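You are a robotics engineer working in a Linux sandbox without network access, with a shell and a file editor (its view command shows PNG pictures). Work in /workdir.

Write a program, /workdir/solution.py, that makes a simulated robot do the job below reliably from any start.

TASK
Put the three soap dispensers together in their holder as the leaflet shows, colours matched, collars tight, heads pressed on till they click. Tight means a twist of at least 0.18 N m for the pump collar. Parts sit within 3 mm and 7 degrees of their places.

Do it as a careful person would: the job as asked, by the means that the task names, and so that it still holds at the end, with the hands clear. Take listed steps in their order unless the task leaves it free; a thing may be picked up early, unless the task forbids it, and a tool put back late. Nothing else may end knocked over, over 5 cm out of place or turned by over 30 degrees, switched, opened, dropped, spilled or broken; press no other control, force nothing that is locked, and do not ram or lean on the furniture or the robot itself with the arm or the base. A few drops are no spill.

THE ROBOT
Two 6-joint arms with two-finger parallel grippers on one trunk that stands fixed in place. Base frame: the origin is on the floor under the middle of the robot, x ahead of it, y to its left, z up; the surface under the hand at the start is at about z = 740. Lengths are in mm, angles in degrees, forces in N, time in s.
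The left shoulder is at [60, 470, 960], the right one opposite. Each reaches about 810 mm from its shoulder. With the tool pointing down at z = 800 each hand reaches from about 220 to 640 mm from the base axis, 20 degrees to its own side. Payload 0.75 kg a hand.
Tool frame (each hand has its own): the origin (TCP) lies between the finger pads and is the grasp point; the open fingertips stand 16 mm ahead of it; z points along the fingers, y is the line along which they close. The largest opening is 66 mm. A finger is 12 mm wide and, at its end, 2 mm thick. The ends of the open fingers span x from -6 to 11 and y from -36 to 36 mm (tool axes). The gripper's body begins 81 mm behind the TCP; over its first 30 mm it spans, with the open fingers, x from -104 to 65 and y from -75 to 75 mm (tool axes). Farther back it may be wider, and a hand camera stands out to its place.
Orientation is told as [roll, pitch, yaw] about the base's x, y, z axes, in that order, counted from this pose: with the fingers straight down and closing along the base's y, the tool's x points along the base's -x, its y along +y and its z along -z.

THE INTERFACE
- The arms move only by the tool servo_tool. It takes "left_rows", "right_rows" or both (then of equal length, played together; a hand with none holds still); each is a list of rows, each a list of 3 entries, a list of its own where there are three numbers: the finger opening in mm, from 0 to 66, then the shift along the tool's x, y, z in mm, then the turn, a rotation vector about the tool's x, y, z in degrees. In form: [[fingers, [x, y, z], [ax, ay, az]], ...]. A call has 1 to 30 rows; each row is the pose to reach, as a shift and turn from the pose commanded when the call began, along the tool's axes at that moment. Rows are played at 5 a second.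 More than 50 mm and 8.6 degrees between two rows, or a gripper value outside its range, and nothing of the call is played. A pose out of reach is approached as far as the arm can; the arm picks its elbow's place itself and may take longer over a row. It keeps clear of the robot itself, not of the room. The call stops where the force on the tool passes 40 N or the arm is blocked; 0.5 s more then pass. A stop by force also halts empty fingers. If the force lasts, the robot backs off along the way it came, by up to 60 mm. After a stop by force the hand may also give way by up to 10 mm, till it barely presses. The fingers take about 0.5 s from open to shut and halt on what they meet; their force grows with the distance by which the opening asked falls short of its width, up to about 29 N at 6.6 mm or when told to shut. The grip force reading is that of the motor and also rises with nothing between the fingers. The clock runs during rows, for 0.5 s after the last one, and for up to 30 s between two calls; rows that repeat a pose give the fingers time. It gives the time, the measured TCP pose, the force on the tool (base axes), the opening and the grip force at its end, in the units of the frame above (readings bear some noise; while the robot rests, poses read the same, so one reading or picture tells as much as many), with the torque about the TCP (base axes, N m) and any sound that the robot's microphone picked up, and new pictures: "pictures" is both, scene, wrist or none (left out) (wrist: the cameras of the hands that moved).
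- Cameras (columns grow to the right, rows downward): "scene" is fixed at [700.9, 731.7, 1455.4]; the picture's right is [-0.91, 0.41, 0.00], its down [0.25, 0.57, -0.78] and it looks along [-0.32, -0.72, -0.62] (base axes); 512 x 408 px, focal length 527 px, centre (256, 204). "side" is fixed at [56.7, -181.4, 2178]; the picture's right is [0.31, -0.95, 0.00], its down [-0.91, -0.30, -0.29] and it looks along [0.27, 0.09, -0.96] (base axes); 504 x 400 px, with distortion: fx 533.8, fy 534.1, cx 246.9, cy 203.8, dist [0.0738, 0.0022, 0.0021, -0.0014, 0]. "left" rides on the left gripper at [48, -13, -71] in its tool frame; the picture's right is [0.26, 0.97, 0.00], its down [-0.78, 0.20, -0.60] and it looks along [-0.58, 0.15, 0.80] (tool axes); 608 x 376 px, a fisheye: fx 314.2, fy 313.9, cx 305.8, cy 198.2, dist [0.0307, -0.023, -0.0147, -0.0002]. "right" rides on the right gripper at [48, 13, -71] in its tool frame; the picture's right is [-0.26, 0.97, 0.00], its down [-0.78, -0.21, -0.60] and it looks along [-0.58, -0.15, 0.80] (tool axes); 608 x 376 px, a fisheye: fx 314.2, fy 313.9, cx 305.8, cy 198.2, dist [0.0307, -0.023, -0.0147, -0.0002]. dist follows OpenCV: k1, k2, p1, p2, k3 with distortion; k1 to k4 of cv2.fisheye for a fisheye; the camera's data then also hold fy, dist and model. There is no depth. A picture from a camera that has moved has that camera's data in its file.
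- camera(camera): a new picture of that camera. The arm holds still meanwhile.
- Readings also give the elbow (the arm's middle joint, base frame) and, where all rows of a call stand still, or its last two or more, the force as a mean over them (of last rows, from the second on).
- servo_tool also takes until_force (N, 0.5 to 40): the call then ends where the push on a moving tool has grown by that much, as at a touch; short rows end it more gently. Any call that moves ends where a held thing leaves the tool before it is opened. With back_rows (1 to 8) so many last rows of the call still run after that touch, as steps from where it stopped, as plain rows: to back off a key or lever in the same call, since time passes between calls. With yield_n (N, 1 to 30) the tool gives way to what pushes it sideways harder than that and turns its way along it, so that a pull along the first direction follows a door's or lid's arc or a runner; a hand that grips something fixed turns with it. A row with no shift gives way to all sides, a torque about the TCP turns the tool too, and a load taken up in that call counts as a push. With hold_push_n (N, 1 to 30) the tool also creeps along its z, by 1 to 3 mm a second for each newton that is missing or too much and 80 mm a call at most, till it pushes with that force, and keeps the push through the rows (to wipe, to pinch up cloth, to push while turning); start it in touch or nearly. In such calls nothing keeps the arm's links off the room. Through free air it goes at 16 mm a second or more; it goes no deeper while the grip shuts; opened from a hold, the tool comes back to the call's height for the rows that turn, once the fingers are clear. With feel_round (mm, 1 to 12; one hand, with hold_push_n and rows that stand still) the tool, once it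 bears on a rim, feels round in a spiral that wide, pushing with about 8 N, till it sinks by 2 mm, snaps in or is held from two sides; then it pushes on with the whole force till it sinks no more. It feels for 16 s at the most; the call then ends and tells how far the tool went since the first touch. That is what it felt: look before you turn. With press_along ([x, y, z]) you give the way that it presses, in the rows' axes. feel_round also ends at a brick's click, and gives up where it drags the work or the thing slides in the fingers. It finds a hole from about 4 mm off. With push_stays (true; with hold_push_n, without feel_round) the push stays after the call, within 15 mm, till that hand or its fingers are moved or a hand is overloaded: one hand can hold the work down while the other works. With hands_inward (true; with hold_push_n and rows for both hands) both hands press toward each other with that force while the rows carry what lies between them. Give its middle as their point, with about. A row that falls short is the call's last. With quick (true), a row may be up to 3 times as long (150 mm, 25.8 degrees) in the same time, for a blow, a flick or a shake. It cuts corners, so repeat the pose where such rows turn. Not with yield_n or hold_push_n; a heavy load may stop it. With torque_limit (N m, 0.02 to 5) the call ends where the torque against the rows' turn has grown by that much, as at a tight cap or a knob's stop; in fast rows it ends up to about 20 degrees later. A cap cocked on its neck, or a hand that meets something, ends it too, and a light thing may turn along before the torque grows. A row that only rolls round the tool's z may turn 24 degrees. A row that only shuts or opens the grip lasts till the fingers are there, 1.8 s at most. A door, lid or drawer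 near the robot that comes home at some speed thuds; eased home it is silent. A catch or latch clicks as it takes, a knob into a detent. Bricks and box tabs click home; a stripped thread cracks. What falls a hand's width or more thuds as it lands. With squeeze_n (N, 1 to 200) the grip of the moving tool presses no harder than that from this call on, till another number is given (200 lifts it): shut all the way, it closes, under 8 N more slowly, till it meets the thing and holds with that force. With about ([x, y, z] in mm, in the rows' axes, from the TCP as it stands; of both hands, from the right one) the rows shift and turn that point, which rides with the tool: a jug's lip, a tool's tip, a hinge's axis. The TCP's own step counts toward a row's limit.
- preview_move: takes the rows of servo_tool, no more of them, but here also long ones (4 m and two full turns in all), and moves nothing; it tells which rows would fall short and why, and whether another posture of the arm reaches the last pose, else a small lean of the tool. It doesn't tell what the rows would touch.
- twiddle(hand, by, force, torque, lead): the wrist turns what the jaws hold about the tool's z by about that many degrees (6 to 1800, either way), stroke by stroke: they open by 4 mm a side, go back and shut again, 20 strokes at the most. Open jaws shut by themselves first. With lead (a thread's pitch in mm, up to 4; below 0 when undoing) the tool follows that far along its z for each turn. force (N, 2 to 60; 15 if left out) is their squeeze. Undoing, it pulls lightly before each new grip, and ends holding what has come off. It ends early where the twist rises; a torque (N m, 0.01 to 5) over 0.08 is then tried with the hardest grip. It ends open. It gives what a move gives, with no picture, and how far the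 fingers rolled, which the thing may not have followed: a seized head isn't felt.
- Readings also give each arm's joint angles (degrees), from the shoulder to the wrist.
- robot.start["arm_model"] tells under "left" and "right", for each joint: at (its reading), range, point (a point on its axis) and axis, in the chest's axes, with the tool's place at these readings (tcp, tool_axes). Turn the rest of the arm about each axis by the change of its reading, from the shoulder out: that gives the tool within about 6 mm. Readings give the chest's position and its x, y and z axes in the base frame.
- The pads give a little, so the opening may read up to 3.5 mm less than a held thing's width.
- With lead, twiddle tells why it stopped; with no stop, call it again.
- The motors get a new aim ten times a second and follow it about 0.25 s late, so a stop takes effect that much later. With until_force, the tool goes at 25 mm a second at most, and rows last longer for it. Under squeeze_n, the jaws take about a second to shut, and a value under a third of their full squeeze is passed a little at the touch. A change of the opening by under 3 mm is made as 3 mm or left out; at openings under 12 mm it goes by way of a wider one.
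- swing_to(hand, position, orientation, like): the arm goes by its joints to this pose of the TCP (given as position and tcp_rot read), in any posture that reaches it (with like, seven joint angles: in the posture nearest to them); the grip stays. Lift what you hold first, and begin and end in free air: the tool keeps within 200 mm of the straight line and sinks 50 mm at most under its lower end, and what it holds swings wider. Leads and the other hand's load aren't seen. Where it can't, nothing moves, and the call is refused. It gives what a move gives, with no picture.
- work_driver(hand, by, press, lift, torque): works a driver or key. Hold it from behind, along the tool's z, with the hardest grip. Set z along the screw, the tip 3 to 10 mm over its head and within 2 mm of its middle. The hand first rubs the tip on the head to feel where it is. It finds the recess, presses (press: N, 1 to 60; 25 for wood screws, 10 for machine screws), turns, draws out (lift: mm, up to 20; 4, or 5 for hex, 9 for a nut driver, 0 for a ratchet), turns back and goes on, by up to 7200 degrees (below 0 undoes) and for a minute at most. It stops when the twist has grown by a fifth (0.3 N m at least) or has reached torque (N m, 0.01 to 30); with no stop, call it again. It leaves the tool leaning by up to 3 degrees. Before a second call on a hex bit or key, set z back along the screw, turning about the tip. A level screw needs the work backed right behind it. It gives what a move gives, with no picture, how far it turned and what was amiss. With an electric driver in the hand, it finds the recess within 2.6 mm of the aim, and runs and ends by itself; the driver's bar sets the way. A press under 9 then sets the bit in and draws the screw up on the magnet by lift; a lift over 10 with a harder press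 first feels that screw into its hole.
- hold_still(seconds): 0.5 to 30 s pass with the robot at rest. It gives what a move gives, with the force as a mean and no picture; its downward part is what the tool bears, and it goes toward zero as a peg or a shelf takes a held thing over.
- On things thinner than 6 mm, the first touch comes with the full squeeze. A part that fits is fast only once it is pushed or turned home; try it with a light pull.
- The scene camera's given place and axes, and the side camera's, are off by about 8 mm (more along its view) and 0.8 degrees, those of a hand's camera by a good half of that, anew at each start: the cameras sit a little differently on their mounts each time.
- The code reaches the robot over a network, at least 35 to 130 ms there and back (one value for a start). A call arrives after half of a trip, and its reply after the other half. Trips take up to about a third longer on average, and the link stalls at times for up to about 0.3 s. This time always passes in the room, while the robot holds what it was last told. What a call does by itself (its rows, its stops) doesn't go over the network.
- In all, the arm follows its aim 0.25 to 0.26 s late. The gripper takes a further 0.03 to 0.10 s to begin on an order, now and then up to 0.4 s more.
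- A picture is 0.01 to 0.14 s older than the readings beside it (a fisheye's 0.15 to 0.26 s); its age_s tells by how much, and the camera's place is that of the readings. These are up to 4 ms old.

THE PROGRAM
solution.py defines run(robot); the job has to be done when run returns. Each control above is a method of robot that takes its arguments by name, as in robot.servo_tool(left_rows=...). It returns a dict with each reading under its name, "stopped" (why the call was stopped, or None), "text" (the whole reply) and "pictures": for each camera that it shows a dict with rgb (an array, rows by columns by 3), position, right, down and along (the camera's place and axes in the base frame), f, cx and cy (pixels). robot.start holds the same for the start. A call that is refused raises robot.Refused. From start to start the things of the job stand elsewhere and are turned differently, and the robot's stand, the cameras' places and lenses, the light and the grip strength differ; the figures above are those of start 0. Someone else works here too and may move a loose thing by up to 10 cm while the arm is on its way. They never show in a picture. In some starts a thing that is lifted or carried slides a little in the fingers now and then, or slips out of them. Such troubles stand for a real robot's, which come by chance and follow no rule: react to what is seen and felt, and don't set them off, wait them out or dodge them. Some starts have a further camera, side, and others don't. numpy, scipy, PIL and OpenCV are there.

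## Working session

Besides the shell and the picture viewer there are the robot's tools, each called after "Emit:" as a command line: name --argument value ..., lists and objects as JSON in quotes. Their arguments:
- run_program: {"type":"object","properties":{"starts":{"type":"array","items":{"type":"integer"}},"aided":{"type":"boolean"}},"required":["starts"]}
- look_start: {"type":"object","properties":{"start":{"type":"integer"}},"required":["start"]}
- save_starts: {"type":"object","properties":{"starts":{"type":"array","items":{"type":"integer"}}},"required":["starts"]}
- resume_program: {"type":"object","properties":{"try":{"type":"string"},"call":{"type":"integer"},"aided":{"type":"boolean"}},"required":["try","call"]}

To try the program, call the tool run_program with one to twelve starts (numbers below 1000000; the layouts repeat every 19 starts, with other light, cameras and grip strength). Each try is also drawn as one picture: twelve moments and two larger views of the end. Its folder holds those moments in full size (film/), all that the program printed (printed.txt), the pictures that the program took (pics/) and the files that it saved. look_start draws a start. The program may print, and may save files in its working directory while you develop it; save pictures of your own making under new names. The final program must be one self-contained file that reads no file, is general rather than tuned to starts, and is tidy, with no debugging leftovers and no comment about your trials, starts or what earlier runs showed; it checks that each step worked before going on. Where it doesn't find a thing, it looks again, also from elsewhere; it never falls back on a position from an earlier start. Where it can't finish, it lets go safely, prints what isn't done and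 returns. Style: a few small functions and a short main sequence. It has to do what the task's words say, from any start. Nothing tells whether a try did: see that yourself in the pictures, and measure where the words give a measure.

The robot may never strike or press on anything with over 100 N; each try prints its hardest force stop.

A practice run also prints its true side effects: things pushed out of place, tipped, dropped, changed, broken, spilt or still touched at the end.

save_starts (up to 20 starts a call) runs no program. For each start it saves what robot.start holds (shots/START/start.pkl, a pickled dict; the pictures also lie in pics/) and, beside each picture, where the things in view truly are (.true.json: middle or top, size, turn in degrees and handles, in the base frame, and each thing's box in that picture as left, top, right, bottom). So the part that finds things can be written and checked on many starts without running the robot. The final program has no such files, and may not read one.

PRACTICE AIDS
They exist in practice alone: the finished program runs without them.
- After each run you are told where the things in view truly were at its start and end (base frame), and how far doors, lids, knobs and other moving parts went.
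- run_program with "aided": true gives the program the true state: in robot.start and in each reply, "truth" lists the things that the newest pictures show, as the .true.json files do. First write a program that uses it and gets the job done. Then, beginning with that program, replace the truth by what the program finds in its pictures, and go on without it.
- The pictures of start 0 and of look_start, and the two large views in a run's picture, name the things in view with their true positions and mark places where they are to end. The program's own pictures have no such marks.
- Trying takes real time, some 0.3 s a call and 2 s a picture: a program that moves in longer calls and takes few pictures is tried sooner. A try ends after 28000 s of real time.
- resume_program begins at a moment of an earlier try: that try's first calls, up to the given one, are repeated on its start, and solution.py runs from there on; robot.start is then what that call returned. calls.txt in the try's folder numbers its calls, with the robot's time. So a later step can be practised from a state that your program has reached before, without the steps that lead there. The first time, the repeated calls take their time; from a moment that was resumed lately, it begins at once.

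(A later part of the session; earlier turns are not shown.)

```bash
cd /workdir; cat src/h_bench.py src/i_plan.py
```

```text
# ---------------------------------------------------------------- the bench

LOOKOUTS = [(62, 300, 0, 10), (66, 510, 0, -35), (52, 420, -15, 35), (48, 630, 30, 0), (42, 380, 5, -20),
            (38, 520, 10, 25), (20, 500, 5, -10), (22, 270, -5, 15), (-8, 440, 0, 10), (-8, 235, -5, -15)]
CARRIERS = {INSERT: (RACK, 12, 82), PLATE: (STAND, 4, 15)}  # with the heights of the part's foot and of the rim
CELL = 5.0
CELLS = np.stack(np.meshgrid(np.arange(180, 860, CELL), np.arange(-720, 720, CELL), [TABLE_Z], indexing="ij"),
                 -1)[:, :, 0]


class Bench:
    """The arms, what is known of the table and the things on it, and what is still to do."""

    def __init__(self, robot):
        self.arms = [Arm(robot, "right"), Arm(robot, "left")]
        self.holder = Thing(HOLDER, None, "white", "holder")
        self.parts = [Part(shape, bay) for shape in SEATS for bay in POCKETS]
        self.fixtures, self.bare, self.given_up = {}, None, []
        self.dice, self.surveyed = np.random.default_rng(0), False

    @property
    def todo(self):
        return [part for part in self.parts if not part.done and part not in self.given_up]

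    def give_up(self, part):
        """Leave out a part and those that would go on top of it."""
        self.given_up += [part] + [other for other in self.parts[self.parts.index(part):]
                                   if other.bay == part.bay and other.shape is not PLATE]

    def things(self, *but):
        return [thing for thing in [self.holder, *self.parts, *self.fixtures.values()]
                if thing.pose is not None and thing not in but]

    def part(self, shape, bay):
        return next(part for part in self.parts if part.shape is shape and part.bay == bay)

    def height(self, part):
        """How high a part sits over its seat; infinite if it is elsewhere or askew."""
        offset = inv(self.holder.pose @ part.seat) @ part.pose
        return offset[2, 3] if norm(offset[:2, 3]) < 8 and offset[2, 2] > 0.95 else np.inf

    def move_holder(self, pose):
        """Note a new pose of the holder, and of all that sits in it."""
        for part in self.parts:
            if part.pose is not None and self.height(part) < np.inf:
                part.pose = pose @ inv(self.holder.pose) @ part.pose
        self.holder.pose = pose

    def make_way(self, arm):
        for other in self.arms:
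            home = other.lookout(*LOOKOUTS[-1])
            if other is not arm and norm((home - other.pose)[:3, 3]) > 50:
                travel(self, other, home)


def survey(bench):
    """Pictures of the whole table, from other places each time."""
    views, change = [], bench.dice.uniform(-1, 1, 4) * [4, 15, 3, 25] * bench.surveyed
    for arm in bench.arms:
        bench.make_way(arm)
        arm.opening = OPEN
        for lookout in LOOKOUTS:
            travel(bench, arm, arm.lookout(*lookout + change))
            views.append(arm.look())
    bench.surveyed = True
    return views


def calibrate(bench, views):
    """Find the holder, and calibrate the cameras and the arms by it."""
    for arm in bench.arms:
        calibrate_camera(arm, [view for view in views if view.arm is arm][::3])
    pose = None
    for _ in range(2):
        sightings = [(view, seen) for view in views if (seen := sight_holder(view, pose)) is not None]
        if not sightings:
            raise Trouble("the holder is not found")
        pose = calibrate_joints(bench.arms, sightings)
    say("holder", twist(pose), [view.arm.side[0] for view, _ in sightings], bench.arms[0].offsets, bench.arms[1].offsets)
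    if any(sum(view.arm is arm for view, _ in sightings) < 2 for arm in bench.arms):
        raise Trouble("the holder is not seen from enough sides")
    bench.holder.pose = pose


def find_again(bench, thing, pose, views):
    others = bench.things(thing)
    return track(thing.at(pose), best_views(thing.at(pose), views, others), others)


def find_holder(bench, views):
    holder = bench.holder
    pose = find_again(bench, holder, holder.pose, views)
    pose = search(holder, views, [], upright(HOLDER)) if pose is None else pose
    if pose is None:
        raise Trouble("the holder is not found")
    bench.move_holder(flat(pose))


def find_part(bench, part, views):
    """Seek a part in its rack or stand, on the table, and in its seat."""
    base, foot, hidden = CARRIERS.get(part.shape, (None, 0, 0))
    top = Thing(part.shape.above(hidden - foot), None, part.colour)
    pose = search(top, views, bench.things(bench.fixtures.get(base)), upright(part.shape, foot))
    if pose is None and part.mishaps:
        pose = find_again(bench, part, raised(bench.holder.pose @ part.seat, ENTRIES[part.shape][2]), views)
    return pose


def find_parts(bench, views):
    for part in bench.todo:
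        if part.pose is not None:
            part.pose = find_again(bench, part, part.pose, views)
    for shape in (BOTTLE, INSERT, PLATE, HEAD, COLLAR):
        missing = [part for part in bench.todo if part.shape is shape and part.pose is None]
        for part in missing:
            part.pose = find_part(bench, part, views)
        found = [part for part in bench.things() if part.shape is shape]
        if shape in CARRIERS and len(found) == 3 and (len(missing) == 3 or CARRIERS[shape][0] not in bench.fixtures):
            bench.fixtures[CARRIERS[shape][0]] = carrier(CARRIERS[shape][0], found)


def take_stock(bench):
    """Look the table over until all is found; what stays hidden is left out."""
    for _ in range(4):
        views = survey(bench)
        if bench.holder.pose is None:
            calibrate(bench, views)
        else:
            find_holder(bench, views)
        find_parts(bench, views)
        missing = [part for part in bench.todo if part.pose is None]
        say("MISSING", [part.name for part in missing])
        if not missing:
            break
    for part in missing:
        print(f"The {part.name} is not found.")
        bench.give_up(part)
    if bench.bare is None:
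        map_table(bench, views)


def map_table(bench, views):
    """Mark where the table is free or under a loose thing, and take what else stands on it for tall."""
    bare = np.zeros(CELLS.shape[:2], bool)
    for view in views:
        points = place(inv(view.pose), CELLS)
        seen = cv2.remap(cv2.erode(view.mask("table"), None), view.pixels(points).astype(np.float32), None, 0)
        bare |= (seen > 0) & view.shows(points.reshape(-1, 3), []).reshape(bare.shape)
    for thing in bench.things():
        bare |= (thing.shape.distance(place(inv(thing.pose), CELLS.reshape(-1, 3))) < 25).reshape(bare.shape)
    bare = ~ndimage.binary_opening(~bare, np.ones((7, 7)))
    patches = ndimage.label(ndimage.binary_opening(bare, np.ones((7, 7))))[0]
    bench.bare = patches == np.bincount(patches[patches > 0]).argmax()
    edges = ConvexHull(CELLS[bench.bare][:, :2]).equations
    patches, count = ndimage.label(~bench.bare & (CELLS[..., :2] @ edges[:, :2].T + edges[:, 2] < -20).all(-1))
    for foot in (CELLS[patches == k + 1] for k in range(count)):
        if len(foot) > 40:
            shape = Shape(np.concatenate([foot, foot + [125, 0, 255]]), spacing=25)
            bench.fixtures[shape] = Thing(shape, np.eye(4))


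# ---------------------------------------------------------------- planning

HOVER = shift(z=-45)
BARRED = 30.0  # the cost of a seat that no arm can serve
UPRIGHT_REACH = 545.0  # from a shoulder, with the tool pointing straight down
BULGES = sorted(itertools.product((-40, 0, 40, 80, 120), (-80, -40, 0, 40, 80)), key=norm)
STRETCH = np.array([0, 1.5, 3, 0, 9, 0])  # how far the joints may leave their range to fetch a far part


def opening_for(width):
    return min(width + (13 if width == 44 else 20), OPEN)


def lift_for(part):
    return 20 + DEPTHS[part.shape] * (part.shape in CARRIERS)


def strain(arm, poses, lift, slack=0.0):
    """How awkward it is for an arm to take tool poses and rise from them; infinite out of its reach."""
    joints = arm.solve(np.array([poses, poses @ HOVER, raised(poses, lift)]))
    cost = (joints[..., 5] / 110) ** 2 + (joints[..., 3] / 50) ** 2 + np.maximum(45 - joints[..., 2], 0) / 12
    return np.where(in_range(joints, slack), cost + 8 * ~in_range(joints), np.inf).max(0)


def ground_gap(tools):
    """How far the palm stays from the table and from the robot's own stand."""
    x, z = np.moveaxis(tools[..., ::2, :3] @ PALM.corners.T + tools[..., ::2, 3:], -2, 0)
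    return np.minimum(z - TABLE_Z, np.maximum(x - PLATFORM_X, z - PLATFORM_Z)).min(-1)


def clearance(tool, width, things):
    """How far a hand stays from the things and the ground."""
    return min([ground_gap(tool)] + [piece.gap(things + [PLATFORM], 12) for piece in hand_at(tool, width)])


def options(bench, part, start, goals, dearest):
    """Arm, grip, width and goal for each way to take a part to a goal, the cheapest first; mishaps shuffle them."""
    holds = [hold for hold in GRIPS[part.shape] if hold[2] < dearest]
    poses, found = np.array([hold[0] for hold in holds]), []
    lift, slack = (lift_for(part) + 10, STRETCH) if dearest > MAKESHIFT else (DEPTHS[part.shape] + 28, 0)
    for arm in bench.arms:
        strains = strain(arm, np.concatenate([[start], goals])[:, None] @ poses, lift, slack)
        costs = 0.6 * strains[0] + strains[1:] + [hold[2] + part.mishaps * bench.dice.random() for hold in holds]
        found += [(costs[goal, hold], arm, *holds[hold][:2], goals[goal]) for goal, hold in np.argwhere(costs < np.inf)]
    return sorted(found, key=lambda option: option[0])


def planner(bench, part, things, dearest=np.inf, margin=1.5):
    """A function that picks the best of the options, counting how well the hand keeps clear, or None."""
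    @functools.cache
    def crowding(tool, width):
        tool = np.frombuffer(tool).reshape(4, 4)
        gap = min(clearance(pose, opening_for(width), things) for pose in (tool, tool @ HOVER))
        return np.inf if gap < margin else 12 / gap - 1

    def plan(start, goals):
        best, least = None, np.inf
        for cost, arm, grip, width, goal in options(bench, part, start, goals, dearest):
            for pose in (goal, start):
                if cost < least:
                    cost += crowding((pose @ grip).round(4).tobytes(), width)
            if cost < least:
                best, least = (arm, grip, width, goal), cost - 0.3
        return best

    return plan


def aloft(arm, pose, level):
    """The pose raised to a level, and drawn toward the shoulder as far as the reach requires."""
    pose = raised(pose, level - pose[2, 3])
    inward = unit(arm.shoulder[:2] - pose[:2, 3])
    poses = np.array([shift(*inward * way) @ pose for way in range(0, 120, 10)])
    return poses[in_range(arm.solve(poses), 3).argmax()]


def travel(bench, arm, goal):
    """Go up, across and down to a pose, no higher than it takes to pass over everything."""
    things, start = bench.things(arm.load) + [PLATFORM], arm.pose
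    for level in max(start[2, 3], goal[2, 3]) + np.arange(0, 200, 15):
        way = [aloft(arm, start, level), aloft(arm, goal, level)]
        if level > TABLE_Z + 235 or all(
                piece.gap(things, 12) >= 12 for tool in arm.forward(arm.line(*way, 130))
                for piece in hand_at(tool, arm.width) + arm.carried(tool)):
            break
    arm.move(*way, goal)


def free_spots(bench, part, keep_out):
    """Places on the table with room for a part and the fingers, the handiest first."""
    room = 62 if part.shape in (BOTTLE, HEAD) else 45
    spots = CELLS[::4, ::4][ndimage.distance_transform_edt(bench.bare)[::4, ::4] * CELL > room]
    for thing in bench.things(part) + keep_out:
        spots = spots[thing.shape.distance(place(inv(thing.pose), spots)) > room - 12]
    excess = np.min([norm((spots - arm.shoulder)[:, :2], axis=1) for arm in bench.arms], 0) - UPRIGHT_REACH
    ways = norm(spots - bench.holder.middle, axis=1) + norm(spots - part.middle, axis=1) + 1000 * (excess > 40)
    ways += 100 * part.mishaps * bench.dice.random(len(spots))
    return [spots[k] for k in np.argsort(ways) if excess[k] < 110]


def alike(part, pose):
    """The poses that are as good as this one, by the part's symmetry."""
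    return pose @ turn("z", np.arange(0, 360, PERIODS[part.shape]))


def things_to_come(bench, part, holder):
    """How all else will stand when it is the part's turn, with the holder at this pose."""
    earlier = bench.todo[:bench.todo.index(part)]
    seated = [other.at(holder @ other.seat) for other in earlier]
    return bench.things(bench.holder, part, *earlier) + [bench.holder.at(holder)] + seated


def can_take(bench, part, things):
    return planner(bench, part, things)(part.pose, [part.pose]) is not None


def seat_planner(bench, part, things, holder, dearest=MAKESHIFT, margin=3.0):
    """A function that plans to take a part from a pose to its seat."""
    plan = planner(bench, part, things, dearest, margin)
    return lambda start: plan(start, alike(part, holder @ part.seat))


def slots_open(bench, holder):
    """Whether a hand can get at the name plates' slots, with the holder at this pose."""
    return all(seat_planner(bench, part, things_to_come(bench, part, holder), holder)(holder @ part.seat)
               for part in bench.todo if part.shape is PLATE)


def plan_stopover(bench, part, holder, keep_out=(), dearest=MAKESHIFT):
    """A plan to set a part down on the table where it is out of the way and can go on to its seat, or None."""
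    plan = planner(bench, part, bench.things(part))
    onward = seat_planner(bench, part, things_to_come(bench, part, holder), holder, dearest)
    for spot in free_spots(bench, part, list(keep_out)) if can_take(bench, part, bench.things(part)) else []:
        goals = shift(*spot[:2]) @ upright(part.shape) if plan(part.pose, shift(*spot) @ spun(np.eye(4), 15)) else []
        goals = [alike(part, goal) for goal in goals if all(map(onward, [goal] + jiggled(goal)))]
        found = goals and plan(part.pose, np.concatenate(goals))
        if found:
            return found
    return None


def plan_move(bench, part):
    """A plan to take a part to its seat, or else to a stopover; a head is best fitted from straight above."""
    for dearest in (STRAIGHT, MAKESHIFT) if part.shape is HEAD else (MAKESHIFT,):
        plan = (seat_planner(bench, part, bench.things(part), bench.holder.pose, dearest, 2.0)(part.pose)
                or plan_stopover(bench, part, bench.holder.pose, dearest=dearest))
        if plan:
            return plan
    return None


def plan_return(bench, arm):
    """Where to set a held part down again: where it was, but a name plate on the bare table."""
    part = arm.load
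    for spot in free_spots(bench, part, []) if part.shape is PLATE else []:
        for goal in shift(*spot[:2]) @ spun(shift(z=TABLE_Z), 30):
            if strain(arm, goal @ arm.grip, 50) < 3 and clearance(goal @ arm.grip, OPEN, bench.things(part)) > 8:
                return goal
    return part.pose


def work_costs(bench, poses):
    """For poses of the holder, how much trouble it is to bring all parts to their seats and screw the collars on."""
    total = np.zeros(len(poses))
    for part in bench.todo:
        goals, costs = poses @ part.seat, [np.full(len(poses), BARRED if part.shape in (INSERT, PLATE) else 4.0)]
        spans = [norm(goals[:, :2, 3] - arm.shoulder[:2], axis=1) for arm in bench.arms]
        for grip in SLOT_GRIPS if part.shape is PLATE else []:
            cost = lean(grip) / 30 + np.where(ground_gap(goals @ grip) > 20, 0, np.inf)
            for arm in bench.arms:
                detour = 2.5 * np.isinf(strain(arm, alike(part, part.pose) @ grip, 40)).all()
                costs.append(cost + strain(arm, goals @ grip, 40) / 2 + detour)
        for arm, span in zip(bench.arms, spans):
            if part.shape is not PLATE and norm(part.pose[:2, 3] - arm.shoulder[:2]) < 700:
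                costs.append(np.where(span < 660, (np.maximum(span - 520, 0) / 100) ** 2, np.inf))
        total += np.min(costs, axis=0)
        if part.shape is COLLAR:
            excess = np.min(spans, axis=0) - UPRIGHT_REACH
            total += np.where(excess < 15, np.maximum(excess + 5, 0) / 3, np.inf)
    return total


def sliding(start, goal, bulge):
    """The holder's poses on a slide to the goal that bulges out by a level vector."""
    share = np.linspace(0, 1, 41)
    poses = turn("z", heading(start[:3, 0]) + share * twist(inv(start) @ goal)[5])
    poses[:, :3, 3] = start[:3, 3] + np.outer(share, (goal - start)[:3, 3])
    poses[:, :2, 3] += np.outer(4 * share * (1 - share), bulge)
    return poses


def in_the_way(bench, path):
    """The loose parts that the holder would come too near on a path."""
    loose = [part for part in bench.todo if part.pose[2, 3] < TABLE_Z + 2 or part.shape not in CARRIERS]
    gaps = holder_gaps(path, np.array([part.middle for part in loose]))
    room = np.minimum([min(part.shape.radius, 36) + 14 for part in loose], gaps[0] - 1)
    return list(itertools.compress(loose, gaps.min(0) < room))


def slide_goals(bench):
    """Poses for the holder, each with the trouble of sliding it there and working on it, the best first."""
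    goals = np.concatenate([shift(x, y) @ spun(shift(z=TABLE_Z), 10)
                            for x in range(280, 480, 15) for y in range(-260, 260, 20)])
    moves = twist(inv(bench.holder.pose) @ goals)
    costs = np.mean([work_costs(bench, poses) for poses in jiggled(goals)], axis=0)
    costs += 2.5 + norm(moves[:, :2], axis=1) / 100 + abs(moves[:, 5]) / 30
    return [(goals[k], costs[k]) for k in np.argsort(costs)]


def open_paths(start, goal, fixed):
    """Slides that keep the holder off the fixed points, the more so the more it turns; each with its detour."""
    margin = 14 + min(abs(twist(inv(start) @ goal)[5]) / 4, 16)
    for bulge in BULGES if holder_gaps(goal[None], fixed).min() > margin else []:
        path = sliding(start, goal, bulge)
        gaps = holder_gaps(path[::2], fixed).min(1)
        if (gaps >= np.minimum(margin, gaps[0] + np.arange(len(gaps)))).all():
            yield path, norm(bulge)


def plan_slide(bench):
    """A path on the table for the holder to where the arms can work on it best, or None if it had better stay."""
    start = bench.holder.pose
    fixed = np.concatenate([CELLS[ndimage.binary_dilation(bench.bare) & ~bench.bare][::2]]
                           + [place(thing.pose, thing.shape.points[::2]) for thing in bench.fixtures.values()])
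    best, least = None, work_costs(bench, start[None])[0] + BARRED * (not slots_open(bench, start))
    for goal, cost in slide_goals(bench):
        if cost >= least:
            break
        for path, detour in open_paths(start, goal, fixed):
            total = cost + detour / 40 + 3 * len(in_the_way(bench, path))
            if total < least and not slots_open(bench, goal @ shift(y=-10)):
                total += BARRED
            if total < least:
                best, least = path, total
    if least == np.inf:
        raise Trouble("the holder cannot be brought within reach")
    return best


def holder_gaps(poses, points):
    """Level distances from the holder at each pose to each point."""
    local = (points - poses[:, None, :3, 3]) @ poses[:, :3, :2]
    return norm(np.maximum(abs(local) - [125, 50], 0), axis=-1)
```

```bash
cd /workdir; cat src/j_skill.py src/k_main.py
```

```text
# ---------------------------------------------------------------- handling

BEARERS = {INSERT: BOTTLE, COLLAR: BOTTLE, HEAD: COLLAR}
DEGREES_PER_MM = 120.0  # of the collar's thread
TWIST = 25.0  # how far the hand turns before the gripped holder follows
TIGHT = 0.28  # N m beyond what it takes to turn the loose collar


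def recheck(bench, thing, views):
    """Correct a thing's pose from close pictures, if they show enough of it."""
    others = bench.things(thing, views[0].arm.load)
    if sum(len(view.outline(thing.shape, thing.pose, others)[0]) for view in views) < 20:
        return say("unseen", thing.name)
    pose = track(thing.at(flat(thing.pose)) if thing is bench.holder else thing, views, others)
    if pose is None:
        raise Trouble(f"the {thing.name} is not where it should be")
    say("recheck", thing.name, twist(inv(thing.pose) @ pose))
    if thing is bench.holder:
        bench.move_holder(pose)
    thing.pose = pose


def check_grip(arm, views):
    """See how the part really sits between the fingers; returns whether it shows there."""
    views = [altered(view, motors=arm.motors, in_hand=view.in_hand[:2]) for view in views]
    pad, held = arm.pose @ PAD, inv(arm.grip @ PAD)
    best_share = 0.5
    for x, z, swing in itertools.product((0, -6, 6), (0, 6, 14), (0, -15, 15)):
        pose, share = fit(arm.load.at(pad @ shift(x, 0, z) @ turn("y", swing) @ held), views, [], pad,
                          (3, 1, 3, 2, 4, 4), (20, 14, 10, 6, 4, 2.5, 2.5))
        if share > best_share + 0.1:
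            say("grip", twist(inv(pad) @ pose @ inv(held)), share)
            arm.grip, best_share = inv(pose) @ arm.pose, share
        if best_share > 0.85:
            break
    return best_share > 0.5


def close_on(arm, tool, width):
    """Come down along the fingers to a pose and shut them on something this wide."""
    arm.move(tool @ shift(z=-30), tool @ shift(z=-10), speed=100)
    arm.glide(tool, tool[:3, 2], patience=2)
    arm.fingers(0)
    say("grasp", arm.side, lean(tool), twist(inv(tool) @ arm.pose), arm.width)
    if abs(arm.width - width) > 5:
        raise Trouble("the fingers missed")


def approach(bench, thing, arm, grip, width):
    bench.make_way(arm)
    arm.opening = opening_for(width)
    travel(bench, arm, thing.pose @ grip @ HOVER)
    recheck(bench, thing, [arm.look()])


def grasp(bench, thing, arm, grip, width):
    """Take hold of a thing; returns the grip as it came out."""
    approach(bench, thing, arm, grip, width)
    close_on(arm, thing.pose @ grip, width)
    return grip @ shift(*(inv(thing.pose @ grip) @ arm.pose)[:3, 3] * [1, 0, 1])


def pick_up(bench, part, arm, grip, width):
    arm.grip = grasp(bench, part, arm, grip, width)
    arm.load = part
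    arm.move(raised(arm.pose, lift_for(part)), speed=80)


def release(arm):
    arm.play(np.linspace(arm.aim, arm.joints, 4))
    arm.fingers(arm.width + 14)
    arm.load = None
    arm.move(arm.pose @ HOVER, speed=100)


def set_down(bench, arm, goal):
    part = arm.load
    travel(bench, arm, raised(goal @ arm.grip, lift_for(part) + 10))
    check_grip(arm, [arm.look()])
    arm.move(raised(goal @ arm.grip, lift_for(part) - 10), speed=80)
    arm.glide(raised(goal @ arm.grip, -2))
    part.pose = goal
    release(arm)
    recheck(bench, part, [arm.look()])


def sight_seat(bench, arm, seat):
    """Look at the held part and at its seat from two sides; returns the pose that the part must take."""
    part, views = arm.load, []
    over = raised(bench.holder.pose @ seat @ arm.grip, DEPTHS[part.shape] + 28)
    travel(bench, arm, aloft(arm, over @ shift(y=25), over[2, 3]))
    views.append(arm.look())
    arm.move(aloft(arm, over @ shift(y=-25), over[2, 3]))
    views.append(arm.look())
    if not check_grip(arm, views):
        raise Trouble(f"the {part.name} is not seen in the fingers")
    bearer = bench.part(BEARERS[part.shape], part.bay) if part.shape in BEARERS else bench.holder
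    bearer.pose = erect(bearer.pose)
    recheck(bench, bearer, views)
    goal = bench.holder.pose @ seat
    if bearer is not bench.holder:
        goal[:2, 3] = place(bearer.pose, 2 * bearer.shape.middle)[:2]
    return goal


def put_in(bench, arm, seat):
    """Ease the held part into its seat; where it lands on the rim, look and try again."""
    part = arm.load
    rim, caught, rest = ENTRIES[part.shape]
    for miss in (0, 1.2, -1.2, 0.4, 2.4, -2.4, 1.6, -0.6, 3.4):
        goal = sight_seat(bench, arm, seat)
        tool = shift(*miss * bench.holder.pose[:3, 1]) @ goal @ arm.grip
        arm.move(raised(tool, DEPTHS[part.shape] + 28), raised(tool, rim + 16), speed=80)
        arm.glide(raised(tool, rim + 1.5), patience=4)
        say("rim", (arm.pose - tool)[:3, 3])
        arm.glide(raised(tool, rest - 3), steer=0.2)
        say("down", (arm.pose - tool)[:3, 3], arm.force)
        if part.shape is HEAD and lean(tool) < 8:
            caught = np.inf if press(arm) else 2
        if (arm.pose - tool)[2, 3] < caught:
            break
    else:
        raise Trouble(f"the {part.name} does not go in")
    part.clicked = part.shape is HEAD and arm.clicked
    part.pose = goal if part.clicked else raised(goal, rest)
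    release(arm)
    view = arm.look()
    tell(bench, part)
    recheck(bench, part, [view])


def press(arm):
    """Push straight down, harder and harder; returns whether it has clicked."""
    joints = arm.joints
    for force in range(12, 50, 4):
        if not arm.clicked:
            arm.play(np.linspace(arm.aim, joints + arm.give(joints, -force * UP), 4))
            say("press", force, (arm.pose - arm.forward(joints))[:3, 3], arm.force, arm.clicked, arm.width)
    return arm.clicked


def press_on(bench, head):
    """Turn a head's spout to the front and press the head down till it clicks, as far as either is needed."""
    def skew():
        return wrap(heading(head.pose[:3, 0]) - heading(bench.holder.pose[:3, 0]))

    plan = planner(bench, head, bench.things(head), STRAIGHT)(head.pose, [head.pose @ turn("z", -skew())])
    if not plan:
        raise Trouble(f"the {head.name} cannot be taken from above")
    arm, grip, width, _ = plan
    approach(bench, head, arm, grip, width)
    for _ in range(4):
        say("skew", skew(), bench.height(head))
        if head.clicked and abs(skew()) < 3.5:
            return
        head.pose = erect(head.pose)
        close_on(arm, head.pose @ grip, width)
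        arm.play(np.linspace(arm.aim, arm.aim + skew() * ROLL, 3 + int(abs(skew()) / 7)))
        head.clicked = head.clicked or press(arm) or bench.height(head) < 2.5
        head.pose = raised(head.pose @ turn("z", -skew()), -bench.height(head) * head.clicked)
        release(arm)
        view = arm.look()
        tell(bench, head)
        recheck(bench, head, [view])
    raise Trouble(f"the {head.name} does not click on straight")


def tighten(bench, collar):
    """Screw a collar down stroke by stroke, in ever smaller steps, until the wrist feels it tight."""
    arm = min(bench.arms, key=lambda arm: norm(arm.shoulder - collar.middle))
    grip, width, _ = GRIPS[COLLAR][0]
    bearing, loose = heading(collar.middle - arm.shoulder), []

    def tool(roll):
        return shift(*collar.pose[:3, 3]) @ turn("z", bearing - roll) @ grip

    bench.make_way(arm)
    arm.opening = width + 16
    travel(bench, arm, tool(-150) @ HOVER)
    for _ in range(7):
        close_on(arm, tool(-150), width)
        roll, bias = -150, arm.aim - arm.solve(tool(-150)) + arm.give(arm.joints, -1.5 * UP)
        while roll < 150:
            height = bench.height(collar)
            felt = arm.torque[2] - np.median(loose or [0.1])
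            say("turn", roll, height, int(100 * felt), (arm.pose - tool(roll))[:3, 3], arm.force, arm.width)
            if felt > TIGHT:
                arm.play([arm.joints - 3 * ROLL] * 2)
                release(arm)
                collar.pose = raised(erect(collar.pose), -height)
                view = arm.look()
                tell(bench, collar)
                return recheck(bench, collar, [view])
            step = 2 if felt > 0.08 else min(max(height * DEGREES_PER_MM - 120, 8), 100, 156 - roll)
            collar.pose = raised(collar.pose, -min(step / DEGREES_PER_MM, height))
            arm.play(arm.solve(tool(np.linspace(roll, roll + step, 2 + int(step / 7.5))[1:])) + bias)
            roll += step
            if felt < 0.08:
                loose.append(arm.torque[2])
        arm.fingers(width + 16)
        arm.play(np.linspace(arm.aim, arm.aim - (roll + 150) * ROLL, 15))
    raise Trouble(f"the {collar.name} does not get tight")


def plan_drag(bench, path):
    """Arm, grip and width with which the holder can be slid farthest along a path, and that much of the path."""
    tries = []
    for arm, (grip, width, cost) in itertools.product(bench.arms, GRIPS[HOLDER]):
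        strains = strain(arm, path @ grip, 45, -TWIST * ROLL)
        for step in range(0, len(path), 2):
            if np.isinf(strains[step]) or clearance(path[step] @ grip, width, bench.things(bench.holder)) < 8:
                break
            tries.append((cost + strains[:step + 1].max() - step / 4, arm, grip, width, path[:step + 1]))
    if not tries:
        raise Trouble("the holder cannot be taken")
    return min(tries, key=lambda item: item[0])[1:]


def drag(bench, arm, aims):
    """Move the hand that grips the holder, and see where that comes to stand; it twists between the fingers."""
    holder, grip = bench.holder, inv(bench.holder.pose) @ arm.pose
    arm.play(aims)
    view, pivot = arm.look(), shift(*grip[:2, 3])
    starts = flat(arm.pose @ inv(grip)) @ pivot @ turn("z", np.arange(-15, 16, 3)) @ inv(pivot)
    pose, share = max((locate(holder.at(start @ shift(y=slip)), [view], bench.things(holder))
                       for start in starts for slip in (0, -6, 6)), key=lambda found: found[1])
    say("follow", twist(inv(starts[5]) @ pose), share, arm.width, arm.force)
    if share < 0.6:
        raise Trouble("the holder has slipped")
    holder.pose = flat(pose)


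def slide_holder(bench, path):
    """Take the holder by a partition and slide it along a path, step by step."""
    holder = bench.holder
    arm, grip, width, path = plan_drag(bench, path)
    grasp(bench, holder, arm, grip, width)
    for _ in range(40):
        misses = norm(twist(inv(path) @ holder.pose) * [1, 1, 0, 0, 0, 2.2], axis=1)
        say("slid", misses.argmin(), misses.min(), twist(inv(path[-1]) @ holder.pose))
        if misses[-1] < 7 or misses.min() > 30:
            break
        ahead = path[misses < misses.min() + 25][-1]
        change = arm.solve(ahead @ inv(holder.pose) @ arm.pose) - arm.joints
        drag(bench, arm, np.linspace(arm.aim, arm.aim + 0.8 * change, 6))
    drag(bench, arm, np.linspace(arm.aim, arm.joints, 4))
    release(arm)
    recheck(bench, holder, [arm.look()])


# ---------------------------------------------------------------- the job

SEATED = 5.0  # a part that is seen to sit lower than this over its seat is in


def bring_holder_near(bench):
    """Slide the empty holder to where the arms can work on it, clearing its way first."""
    for _ in range(5):
        path = plan_slide(bench)
        if path is None:
            return
        say("slide", twist(bench.holder.pose), twist(path[-1]), [part.name for part in in_the_way(bench, path)], (path[20] - path[0] / 2 - path[-1] / 2)[:2, 3])
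        for part in in_the_way(bench, path):
            carry(bench, part, plan_stopover(bench, part, path[-1], map(bench.holder.at, path[::2])))
        slide_holder(bench, path)
        planned, reached = work_costs(bench, np.array([path[-1], bench.holder.pose]))
        if reached < planned + 4 and slots_open(bench, bench.holder.pose):
            return


def clear_round_holder(bench):
    """Move the parts that the hands could not get at once the holder is filled."""
    for part in bench.todo:
        if not can_take(bench, part, things_to_come(bench, part, bench.holder.pose)):
            carry(bench, part, plan_stopover(bench, part, bench.holder.pose))


def carry(bench, part, plan):
    """Take a part to its seat or to a place on the table, as planned."""
    if not plan:
        raise Trouble(f"there is no way to move the {part.name}")
    arm, grip, width, goal = plan
    if bench.height(altered(part, pose=goal)) == np.inf: say("ASIDE", part.name, twist(goal))
    pick_up(bench, part, arm, grip, width)
    if bench.height(altered(part, pose=goal)) < np.inf:
        put_in(bench, arm, inv(bench.holder.pose) @ goal)
    else:
        set_down(bench, arm, goal)


def bring_in(bench, part):
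    """Take a part to its seat, by way of the table if no one grip will do, until it is seen to sit there."""
    moves = itertools.count(1)
    while bench.height(part) > {COLLAR: 18, HEAD: 13}.get(part.shape, SEATED):
        if next(moves) > 5:
            raise Trouble(f"the {part.name} does not get into its seat")
        carry(bench, part, plan_move(bench, part))


def install(bench, part):
    snap(bench)
    say("INSTALL", part.name)
    bring_in(bench, part)
    if part.shape is COLLAR:
        tighten(bench, part)
    if part.shape is HEAD:
        press_on(bench, part)
    part.done = bench.height(part) < SEATED
    if not part.done:
        raise Trouble(f"the {part.name} sits too high")
    part.pose = raised(erect(part.pose), -bench.height(part))


def assemble(bench):
    take_stock(bench)
    if bench.todo and all(bench.height(part) == np.inf for part in bench.parts if part.pose is not None):
        bring_holder_near(bench)
        clear_round_holder(bench)
    for part in bench.todo:
        install(bench, part)
    for part in bench.parts:
        if part.shape is HEAD and part.done:  # check the spouts, as the name plates went in under them
            part.done = False
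            install(bench, part)


def let_go(bench):
    """Set down what the hands hold and open them."""
    for arm in bench.arms:
        if arm.load and arm.width > 4:
            set_down(bench, arm, plan_return(bench, arm))
        elif arm.opening == 0:
            release(arm)


def park(bench):
    bench.make_way(None)


def attempt(step, bench):
    try:
        step(bench)
    except (RuntimeError, ValueError) as trouble:
        say("TROUBLE", trouble, "" if isinstance(trouble, Trouble) else __import__("traceback").format_exc())
        print(f"Trouble: {trouble}.")
        return False
    return True


def note_mishap(bench):
    """Let the part in work wait until the others of its kind are in; give it up if it keeps failing."""
    for part in bench.todo[:1]:
        part.mishaps += 1
        if part.mishaps > 5:
            bench.give_up(part)
    bench.parts.sort(key=lambda part: (list(SEATS).index(part.shape), not part.done, part.mishaps))


def run(robot):
    robot = Recorder(robot)
    bench = Bench(robot)
    for _ in range(14):
        attempt(let_go, bench)
        if attempt(assemble, bench):
            break
        note_mishap(bench)
    attempt(let_go, bench)
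    attempt(park, bench)
    print("Not done:", ", ".join(part.name for part in bench.parts if not part.done) or "nothing")
```

```bash
cd /workdir; dev/o.sh 026_start44 | sed -n 880,935p | cut -c1-220; cat dev/o.sh; cat dev/r.sh; cat dev/ed.py; cat dev/names.py
```

```text
[898 1434] g 0.6 [-1.3 -1. 0.] 2.7 [-1.4 -2.4 13.3]
[898 1434] glided 0 0.6 1.6 2.71
[898 1434] down [1.1 0.9 5.7] [-1.4 -2.4 13.3]
[899 1435] press 12 [-0.3 -0.3 0.] [-1. 0. 7.1] False 22.4
[900 1437] press 16 [-0.9 -0.7 -0.6] [0.3 1.6 12.2] False 22.4
[901 1438] press 20 [-1. -0.5 -0.8] [0.9 0.6 14.7] False 22.4
[902 1440] press 24 [-1. -0.5 -1.1] [0.3 0.4 18.6] False 22.4
[903 1441] press 28 [-1.2 -0.6 -1.5] [1.9 1.3 19.2] False 22.4
[904 1442] press 32 [-1.7 -1. -5.4] [3.4 3.2 17.9] True 22.4
[908 1448] TRUE blue pump head [79.6 3.7 132.] [862.0, 882.0] 2.0 1
[908 1448] track pump head (blue) 0 0 0.9 0.99
[908 1448] recheck pump head (blue) [-0.3 -0.1 -0.1 -0. -0. 1.1]
[910 1451] track pump head (blue) 0 0 0.9 0.96
[910 1451] recheck pump head (blue) [-0.2 -0.2 -0.1 -0. 0. -0.]
[910 1451] skew 1.0 -0.19
[910 1451] INSTALL name plate (orange)
[914 1470] track name plate (orange) 0 0 1.0 0.98
[914 1470] recheck name plate (orange) [-1.4 -0.4 0.1 -0. -0. 0.5]
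[915 1473] g 10.4 [0.9 0.1 -0.6] 0.0 [1.2 0.2 1.5]
[916 1474] g 7.9 [0.5 0. -0.4] 0 [-2.3 0.4 1.2]
[917 1475] g 5.4 [-0.5 -0.7 0.4] 0 [-2.9 2.5 1.9]
[918 1476] g 3.3 [-0.2 0.1 0.1] 0 [-2.2 2.3 2.5]
[919 1477] g 1.7 [-0.7 -0.1 0.5] 0 [1.7 -1.9 0.2]
[920 1478] g 0.0 [-0.1 1.3 -0.1] 0 [1.6 -1.3 1.1]
[921 1479] g -0.2 [0. 1. -0.2] 0 [1.3 -1.9 1.3]
[922 1480] g -1.0 [0.2 0.6 -0.2] 0 [2.5 -2.1 0.9]
[922 1480] glided 0 -1.0 0.6 0
[923 1482] grasp left 34.9 [-0.6 0.2 1.3 0.3 0. 0.2] 42.9
[928 1494] grip [-0. 0.4 0.2 -0.2 0.3 0.2] 0.82
[928 1494] grip [2.5 0.6 0.2 0.1 -9.1 0.2] 0.93
[928 1494] track holder 0 0 0.9 0.97
[928 1494] recheck holder [-2.5 0.2 -1.2 -0. 0. -0.2]
[928 1494] TROUBLE out of the left arm's reach 
[930 1499] grip [-2. -0.2 -0.6 0.3 8.2 0.2] 1.0
[931 1501] g 26.1 [-2.6 -1. 0.] 0.0 [0.9 -1.5 1.7]
[932 1502] g 20.8 [-1.2 -0.6 0.] 0 [-0.3 0.6 2.6]
[933 1503] g 15.2 [-0.8 -1. 0.] 0 [-2.2 2.3 2.]
[934 1504] g 11.6 [-1.3 -1. 0.] 0 [-1.9 2.1 2.7]
[935 1505] g 5.8 [1. -2. 0.] 0 [-6.6 7.1 1.9]
[936 1506] g 5.2 [0.3 -1.6 0.] 0.2 [-4.7 6.8 2.5]
[937 1507] g 5.7 [-0. 0.9 0.] 2.7 [-4.1 4.3 2.6]
[938 1508] g 1.9 [0.9 0.3 0.] 0 [-5.9 6.3 2.6]
[939 1509] g 1.9 [1. 0.5 0.] 1.5 [-5.4 6.1 3.2]
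[940 1510] g 1.8 [0.9 1. 0.] 2.8 [-6.2 6.9 5.1]
[941 1511] g 1.8 [0.2 1.7 0.] 4.3 [-5. 5.5 5.7]
[942 1512] g 2.0 [-0.9 2.6 0.] 6.2 [-3.7 3.1 5.5]
[943 1513] g 2.0 [-0.9 2.6 0.] 7.7 [0.8 -0.8 5.7]
[943 1513] glided 0 2.0 2.7 7.78
[947 1520] track name plate (orange) 0 0 1.0 1.0
[947 1520] recheck name plate (orange) [-1.8 2.2 -0.3 -0. -0. -0.1]
[989 1631] track holder 0 0 0.9 0.98
[989 1631] track name plate (green) 0 0 0.8 0.88
[989 1631] track name plate (blue) 0 0 0.9 0.9
[989 1631] track name plate (orange) 0 0 0.9 0.94
[989 1631] MISSING
[989 1631] INSTALL name plate (green)
#!/bin/bash
# compact view of out.txt
sed -E 's/([0-9]\.[0-9])[0-9]+( |\])/\1\2/g; s/ +/ /g; s/\[ /[/g; s/ \]/]/g; s/ \[\]//' /workdir/runs/$1/out.txt
#!/bin/bash
# dev/r.sh RUN from to [grep -v pattern]
/workdir/dev/o.sh $1 | awk -F'[][ ]' -v a=$2 -v b=$3 '$2>=a && $2<=b' | grep -v -e ' g ' -e glided -e "${4:-XXXX}" | cut -c1-140
def sub(f,old,new):
    p='/workdir/src/'+f if '/' not in f else f;s=open(p).read()
    assert s.count(old)==1,(f,s.count(old),old[:60])
    open(p,'w').write(s.replace(old,new))
def between(f,a,b,new):
    p='/workdir/src/'+f if '/' not in f else f;s=open(p).read();i=s.index(a);j=s.index(b,i+1) if b else len(s)
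    open(p,'w').write(s[:i]+new+s[j:])
import ast,builtins,sys,symtable
src=open('/workdir/solution.py').read();t=symtable.symtable(src,'s','exec');G={s.get_name() for s in t.get_symbols() if s.is_assigned() or s.is_imported() or s.is_namespace()}|set(dir(builtins))|{'REC'};used=set()
def walk(t):
    for s in t.get_symbols():
        if s.is_global() and s.is_referenced():
            used.add(s.get_name())
            if s.get_name() not in G: print('UNDEFINED',s.get_name(),'in',t.get_name())
    for c in t.get_children(): walk(c)
walk(t)
if len(sys.argv)>1: print('unused',sorted(G-used-set(dir(builtins))))
```

```bash
cd /workdir; grep -h TROUBLE runs/02[3-6]_start*/out.txt | sed -E 's/^\[[0-9 ]+\] //; s/\((orange|green|blue)\)//' | sort | uniq -c | sort -rn; grep -l "TROUBLE.*stopped" runs/0*/out.txt | while read f; do grep -H "TROUBLE.*stopped" $f | cut -c1-170; done | grep -v "out of reach" | tail -20
```

```text
     12 TROUBLE the pump head  is not where it should be 
      8 TROUBLE the collar  is not where it should be 
      7 TROUBLE the name plate  does not get into its seat 
      6 TROUBLE there is no way to move the name plate  
      6 TROUBLE there is no way to move the collar  
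      5 TROUBLE the holder is not found 
      4 TROUBLE the bottle  is not where it should be 
      3 TROUBLE the right arm stopped: stopped in row 6 (right hand): the arm was blocked; the commanded pose is now the measured one 
      2 TROUBLE the right arm stopped: stopped in row 14 (right hand): the arm was blocked; the commanded pose is now the measured one 
      2 TROUBLE the left arm stopped: stopped in row 5 (left hand): the held thing left the tool; the commanded pose is now the measured one 
      2 TROUBLE out of the left arm's reach 
      1 TROUBLE the right arm stopped: stopped in row 7 (right hand): the arm was blocked; the commanded pose is now the measured one 
      1 TROUBLE the right arm stopped: stopped in row 5 (right hand): the arm was blocked; the commanded pose is now the measured one 
      1 TROUBLE the right arm stopped: stopped in row 4 (right hand): the arm was blocked; the commanded pose is now the measured one 
      1 TROUBLE the right arm stopped: stopped in row 15 (right hand): the arm was blocked; the commanded pose is now the measured one 
      1 TROUBLE the pump insert  is not seen in the fingers 
      1 TROUBLE the name plate  does not stay in its seat 
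      1 TROUBLE the name plate  does not go in 
      1 TROUBLE the left arm stopped: stopped in row 6 (left hand): the held thing left the tool; the commanded pose is now the measured one 
      1 TROUBLE the holder is not where it should be 
      1 TROUBLE the collar  is not seen in the fingers 
      1 TROUBLE the bottle  does not go in 
runs/017_start16/out.txt:[93 210] TROUBLE the left arm stopped: stopped in row 6 (left hand): the held thing left the tool; the commanded pose is now the measured one
runs/021_start1/out.txt:[567 873] TROUBLE the right arm stopped: stopped in row 13 (right hand): the force on the tool passed its limit at 43 N (the readings are from aft
runs/021_start1/out.txt:[568 875] TROUBLE the right arm stopped: stopped in row 8 (right hand): the force on the tool passed its limit at 48 N (the readings are from afte
runs/021_start1/out.txt:[569 877] TROUBLE the right arm stopped: stopped in row 8 (right hand): the force on the tool passed its limit at 56 N (the readings are from afte
runs/021_start1/out.txt:[570 879] TROUBLE the right arm stopped: stopped in row 8 (right hand): the force on the tool passed its limit at 60 N (the readings are from afte
runs/021_start1/out.txt:[571 881] TROUBLE the right arm stopped: stopped in row 8 (right hand): the force on the tool passed its limit at 50 N (the readings are from afte
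runs/024_start30/out.txt:[216 395] TROUBLE the left arm stopped: stopped in row 6 (left hand): the held thing left the tool; the commanded pose is now the measured one 
runs/024_start32/out.txt:[83 181] TROUBLE the right arm stopped: stopped in row 4 (right hand): the arm was blocked; the commanded pose is now the measured one 
runs/024_start32/out.txt:[139 315] TROUBLE the right arm stopped: stopped in row 6 (right hand): the arm was blocked; the commanded pose is now the measured one 
runs/024_start32/out.txt:[194 444] TROUBLE the right arm stopped: stopped in row 7 (right hand): the arm was blocked; the commanded pose is now the measured one 
runs/024_start32/out.txt:[250 572] TROUBLE the right arm stopped: stopped in row 6 (right hand): the arm was blocked; the commanded pose is now the measured one 
runs/024_start32/out.txt:[305 703] TROUBLE the right arm stopped: stopped in row 6 (right hand): the arm was blocked; the commanded pose is now the measured one 
runs/024_start32/out.txt:[362 832] TROUBLE the right arm stopped: stopped in row 5 (right hand): the arm was blocked; the commanded pose is now the measured one 
runs/024_start32/out.txt:[418 962] TROUBLE the right arm stopped: stopped in row 14 (right hand): the arm was blocked; the commanded pose is now the measured one 
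runs/024_start32/out.txt:[475 1094] TROUBLE the right arm stopped: stopped in row 14 (right hand): the arm was blocked; the commanded pose is now the measured one 
runs/024_start32/out.txt:[530 1220] TROUBLE the right arm stopped: stopped in row 15 (right hand): the arm was blocked; the commanded pose is now the measured one 
runs/025_start54/out.txt:[88 196] TROUBLE the left arm stopped: stopped in row 5 (left hand): the held thing left the tool; the commanded pose is now the measured one 
runs/026_start28/out.txt:[237 404] TROUBLE the left arm stopped: stopped in row 5 (left hand): the held thing left the tool; the commanded pose is now the measured one 
```

```bash
cd /workdir; for s in 26 27 61 71; do echo == $s; dev/o.sh 026_start$s | grep -v -e ' g ' -e glided | grep -B12 TROUBLE | grep -v "track.* -\?7 " | cut -c1-150; done
```

```text
== 26
[170 312] grip [-0.3 0.7 0.1 -0.1 0.3 -0.] 0.84
[180 325] track bottle (blue) 0 0 1.0 1.0
[180 325] recheck bottle (blue) [1.4 2.3 -1.7 0. 0. 0.1]
[184 339] track bottle (blue) 0 0 0.0 0.0
[184 339] TROUBLE the bottle (blue) is not where it should be 
== 27
[859 1347] recheck pump head (green) [-0.4 -0.1 -0.1 0. 0. -0.4]
[859 1347] skew -0.2 -0.02
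[859 1347] INSTALL pump head (blue)
[862 1356] track pump head (blue) 0 0 0.0 0.0
[862 1356] TROUBLE the pump head (blue) is not where it should be 
== 61
[68 149] track collar (green) 0 0 1.0 1.0
[68 149] recheck collar (green) [-0.1 -1.3 -0.2 0. 0. -1.3]
[68 149] ASIDE pump head (blue) [380. -220. 740. 0. 0. 75.]
[71 162] track pump head (blue) 0 0 0.0 0.0
[71 162] TROUBLE the pump head (blue) is not where it should be 
== 71
[503 799] track pump insert (blue) 0 0 0.9 0.96
[503 799] recheck pump insert (blue) [1. 0.7 0.1 0. -0. -1.4]
[503 799] INSTALL collar (orange)
[505 803] track collar (orange) 0 0 0.0 0.0
[505 803] TROUBLE the collar (orange) is not where it should be 
```

```bash
cd /workdir; for r in 017_start16 024_start30 025_start54 026_start28; do echo == $r; dev/o.sh $r | grep -v -e ' g ' -e glided | grep -B4 -A22 "held thing" | grep -v "track.* -\?7 " | grep -v "track.* 0.9 \|track.* 1.0 " | cut -c1-130; done; grep -l "not seen in the fingers" runs/0*/out.txt
```

```text
== 017_start16
[81 183] slide [311.8 -41.3 739.4 0.1 0.1 -94.8] [311.8 -41.3 739.4 0.1 0.1 -94.8] 4
[81 183] INSTALL bottle (orange)
[84 198] recheck bottle (orange) [-1.4 -1.6 -1.7 -0. 0.1 0.4] 0.87
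[91 206] grasp left 20.0 [1.5 -1.8 0.1 0. 0.1 0.] 49.0
[93 210] TROUBLE the left arm stopped: stopped in row 6 (left hand): the held thing left the tool; the commanded pose is now the m
[137 321] holder [312.1 -40.8 740. -0. -0. -94.9] 9 [0.6 0.2 -0.3 -1.1 -0.9 2.3] [-0.6 0.3 -0. 2.3 -0.4 -2.3]
[137 321] stock bottle (orange) 0.94
[137 321] stock bottle (green) 0.94
[137 321] stock bottle (blue) 0.92
[137 321] stock pump insert (orange) 0.97
[137 321] stock pump insert (green) 0.96
[137 321] stock pump insert (blue) 0.96
[137 321] stock collar (orange) 0.99
[137 321] stock collar (green) 0.99
[137 321] stock collar (blue) 0.97
[137 321] stock pump head (orange) 1.0
[137 321] stock pump head (green) 1.0
[137 321] stock pump head (blue) 0.97
[137 321] stock name plate (orange) 0.9
[137 321] stock name plate (green) 0.95
[137 321] stock name plate (blue) 0.99
[137 321] slide [312.1 -40.8 740. -0. -0. -94.9] [312.1 -40.8 740. -0. -0. -94.9] 4
[137 321] INSTALL bottle (orange)
[139 332] recheck bottle (orange) [-0.6 -3.4 -0.5 -0. -0.1 -8.1] 0.93
[146 341] grasp left 20.1 [0.8 0.8 0.4 -0.2 -0.1 -0.1] 49.0
[151 351] grip [1.3 0.6 2.8 -0. -0.1 0.6] 0.92
[151 351] recheck holder [1. -0.4 -0.3 -0.1 0.1 -0.1] 0.41
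== 024_start30
[206 380] track bottle (blue) 0 0 [-0.2 -0.8 0.1 0. -0. -0.8] 1.0
[206 380] track bottle (blue) 0 0 [0.1 -0.2 0.1 0.5 -0.2 -0.8] 1.0
[206 380] recheck bottle (blue) [-0.2 -0.8 0.1 0. -0. -0.8]
[214 391] grasp left 29.8 [-0.3 -0.2 0.5 -0.2 0.2 -0.2] 49.0
[216 395] TROUBLE the left arm stopped: stopped in row 6 (left hand): the held thing left the tool; the commanded pose is now the 
[262 508] track holder 0 0 [-0.6 -0.8 0.2 -0. -0.3 -0.2] 0.94
[262 508] track holder 0 0 [-0.5 -1. 0.3 -0.2 -0.6 -0.3] 0.94
[262 508] track bottle (blue) 0 0 [-19.7 -7.3 -0.6 0.1 0.1 -3.7] 0.91
[262 508] track bottle (blue) 0 0 [-13. -6.7 -3.1 0.6 0.1 -1.2] 0.83
[262 508] track pump insert (orange) 0 0 [0.2 0. 0.6 0. -0.1 1.5] 0.85
[262 508] track pump insert (orange) 0 0 [2.5 0.4 1.4 0.4 -1.8 -0.5] 0.9
[262 508] track pump insert (green) 0 0 [-0.1 -0.4 0.8 -0. -0.1 -0.4] 0.86
[262 508] track pump insert (green) 0 0 [1.2 -0.4 1.5 0.1 -1. -1.3] 0.9
[262 508] track pump insert (blue) 0 0 [-0.6 -0.4 0.4 -0. -0. -3.2] 0.88
[262 508] track pump insert (blue) 0 0 [1.6 -0. 0.5 0.3 -1.4 -2.8] 0.9
[262 508] track collar (orange) 0 0 [-0.9 0.4 0.7 -0. 0. 0.6] 0.84
[262 508] track collar (orange) 0 0 [-1.5 -0.6 2.7 -0.4 0.4 -0.] 0.92
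[262 508] track collar (green) 0 0 [-0.6 -0.3 1.6 0. 0. 1.4] 0.88
[262 508] track collar (blue) 0 0 [-1.5 -1.1 0.7 0. 0. -0.8] 0.96
[262 508] track collar (blue) 0 0 [-1.9 -0.7 1.1 0.3 0.6 -0.4] 0.97
[262 508] track pump head (orange) 0 0 [0.6 0.6 1.3 -0. 0. 0.4] 0.96
[262 508] track pump head (orange) 0 0 [0.2 0.2 1.8 -1.5 2.1 -1.2] 0.97
[262 508] track pump head (green) 0 0 [-0.1 -1. 4.5 0.4 0.4 0.8] 0.95
[262 508] track pump head (blue) 0 0 [-1.1 0.7 1.3 0. -0. 0.5] 0.85
[262 508] track pump head (blue) 0 0 [-2.6 2.3 3.6 -0.5 -0.2 -0.6] 0.88
== 025_start54
[79 184] track bottle (orange) 0 0 [-2.5 -1.4 -0.8 -0.1 0.1 -2.3] 0.78
[79 184] track bottle (orange) 0 0 [-1.8 -2.2 -3. 0.8 0.4 0.5] 0.96
[79 184] recheck bottle (orange) [-1.8 -2.2 -3. 0.8 0.4 0.5]
[86 192] grasp left 19.3 [-0.7 0.3 -0.3 -0.3 0.3 -0.1] 49.0
[88 196] TROUBLE the left arm stopped: stopped in row 5 (left hand): the held thing left the tool; the commanded pose is now the m
[132 306] track holder 0 0 [0.4 0.6 -0.4 0.1 -0.2 0.] 1.0
[132 306] track holder 0 0 [0.4 0.7 -0.5 0.2 -0.2 0.] 1.0
[132 306] track bottle (green) 0 0 [-0.1 0. 0.1 -0.1 -0.1 -0.1] 0.99
[132 306] track bottle (green) 0 0 [-0.2 -0.3 0.2 -0.6 0. -1.3] 0.98
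[132 306] track bottle (blue) 0 0 [0.6 0.1 -0.6 -0. -0.1 -0.1] 0.97
[132 306] track bottle (blue) 0 0 [0.9 0.1 -0.8 -0. -0.4 -0.1] 0.95
[132 306] track bottle (orange) 0 0 [-3.3 16. 2. -0.1 -0.1 -0.2] 0.89
[132 306] track bottle (orange) 0 0 [-2.8 15.5 3. -0.6 -1. 0.2] 0.96
[132 306] track pump insert (orange) 0 0 [-0.1 0.2 0.1 -0. -0. -0.4] 0.89
[132 306] track pump insert (orange) 0 0 [0.8 -0.6 0.1 -0.5 -0.6 -0.3] 0.89
[132 306] track pump insert (green) 0 0 [0.1 0.1 -0. -0. -0. 0.3] 0.95
[132 306] track pump insert (green) 0 0 [0.8 -1. -0.1 -0.8 -0.5 0.3] 0.96
[132 306] track pump insert (blue) 0 0 [-0. 0.2 -0.3 -0. -0. -1.5] 0.89
[132 306] track pump insert (blue) 0 0 [1.7 -0.4 -0.5 -0.4 -1.2 -1.2] 0.89
[132 306] track collar (orange) 0 0 [-0.4 0.2 0.1 -0. 0. -0.7] 1.0
[132 306] track collar (orange) 0 0 [-0.6 0.1 0.2 -0.4 0.8 -0.5] 1.0
[132 306] track collar (green) 0 0 [-0.2 0.2 -0.5 0. 0. -1.5] 1.0
[132 306] track collar (green) 0 0 [-0.2 0.3 -0.7 0.2 0.1 -1.2] 1.0
[132 306] track collar (blue) 0 0 [-0.3 -0.3 -0.2 0. 0. 0.8] 1.0
[132 306] track collar (blue) 0 0 [-0.3 -0.3 -0.5 0.4 0.3 -0.1] 1.0
[132 306] track pump head (orange) 0 0 [0.1 -0.3 -0.4 0. -0. 0.2] 0.97
[132 306] track pump head (orange) 0 0 [0.3 -0.4 -0.8 -0.3 -1.2 0.6] 0.96
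== 026_start28
[224 382] INSTALL bottle (green)
[226 389] recheck bottle (green) [1.6 1.5 0.7 0. -0. -0.4]
[235 400] grasp left 10.1 [-1.8 2.2 0.2 -0.4 -0.3 0.5] 49.0
[237 404] TROUBLE the left arm stopped: stopped in row 5 (left hand): the held thing left the tool; the commanded pose is now the 
[283 514] track pump insert (blue) 0 0 0.8 0.87
[283 514] track pump head (blue) 0 0 0.8 0.93
[283 514] track name plate (green) 0 0 0.8 0.83
[283 514] MISSING
[283 514] INSTALL bottle (blue)
[285 523] recheck bottle (blue) [3.4 1.1 0.5 0. -0.1 0.2]
[292 532] grasp left 30.1 [-0.9 0.9 -0.5 -0. 0. 0.1] 49.0
[297 542] grip [9. 1. 14.4 0.1 0.1 -0.1] 0.98
runs/021_start8/out.txt
runs/023_start15/out.txt
runs/024_start35/out.txt
```

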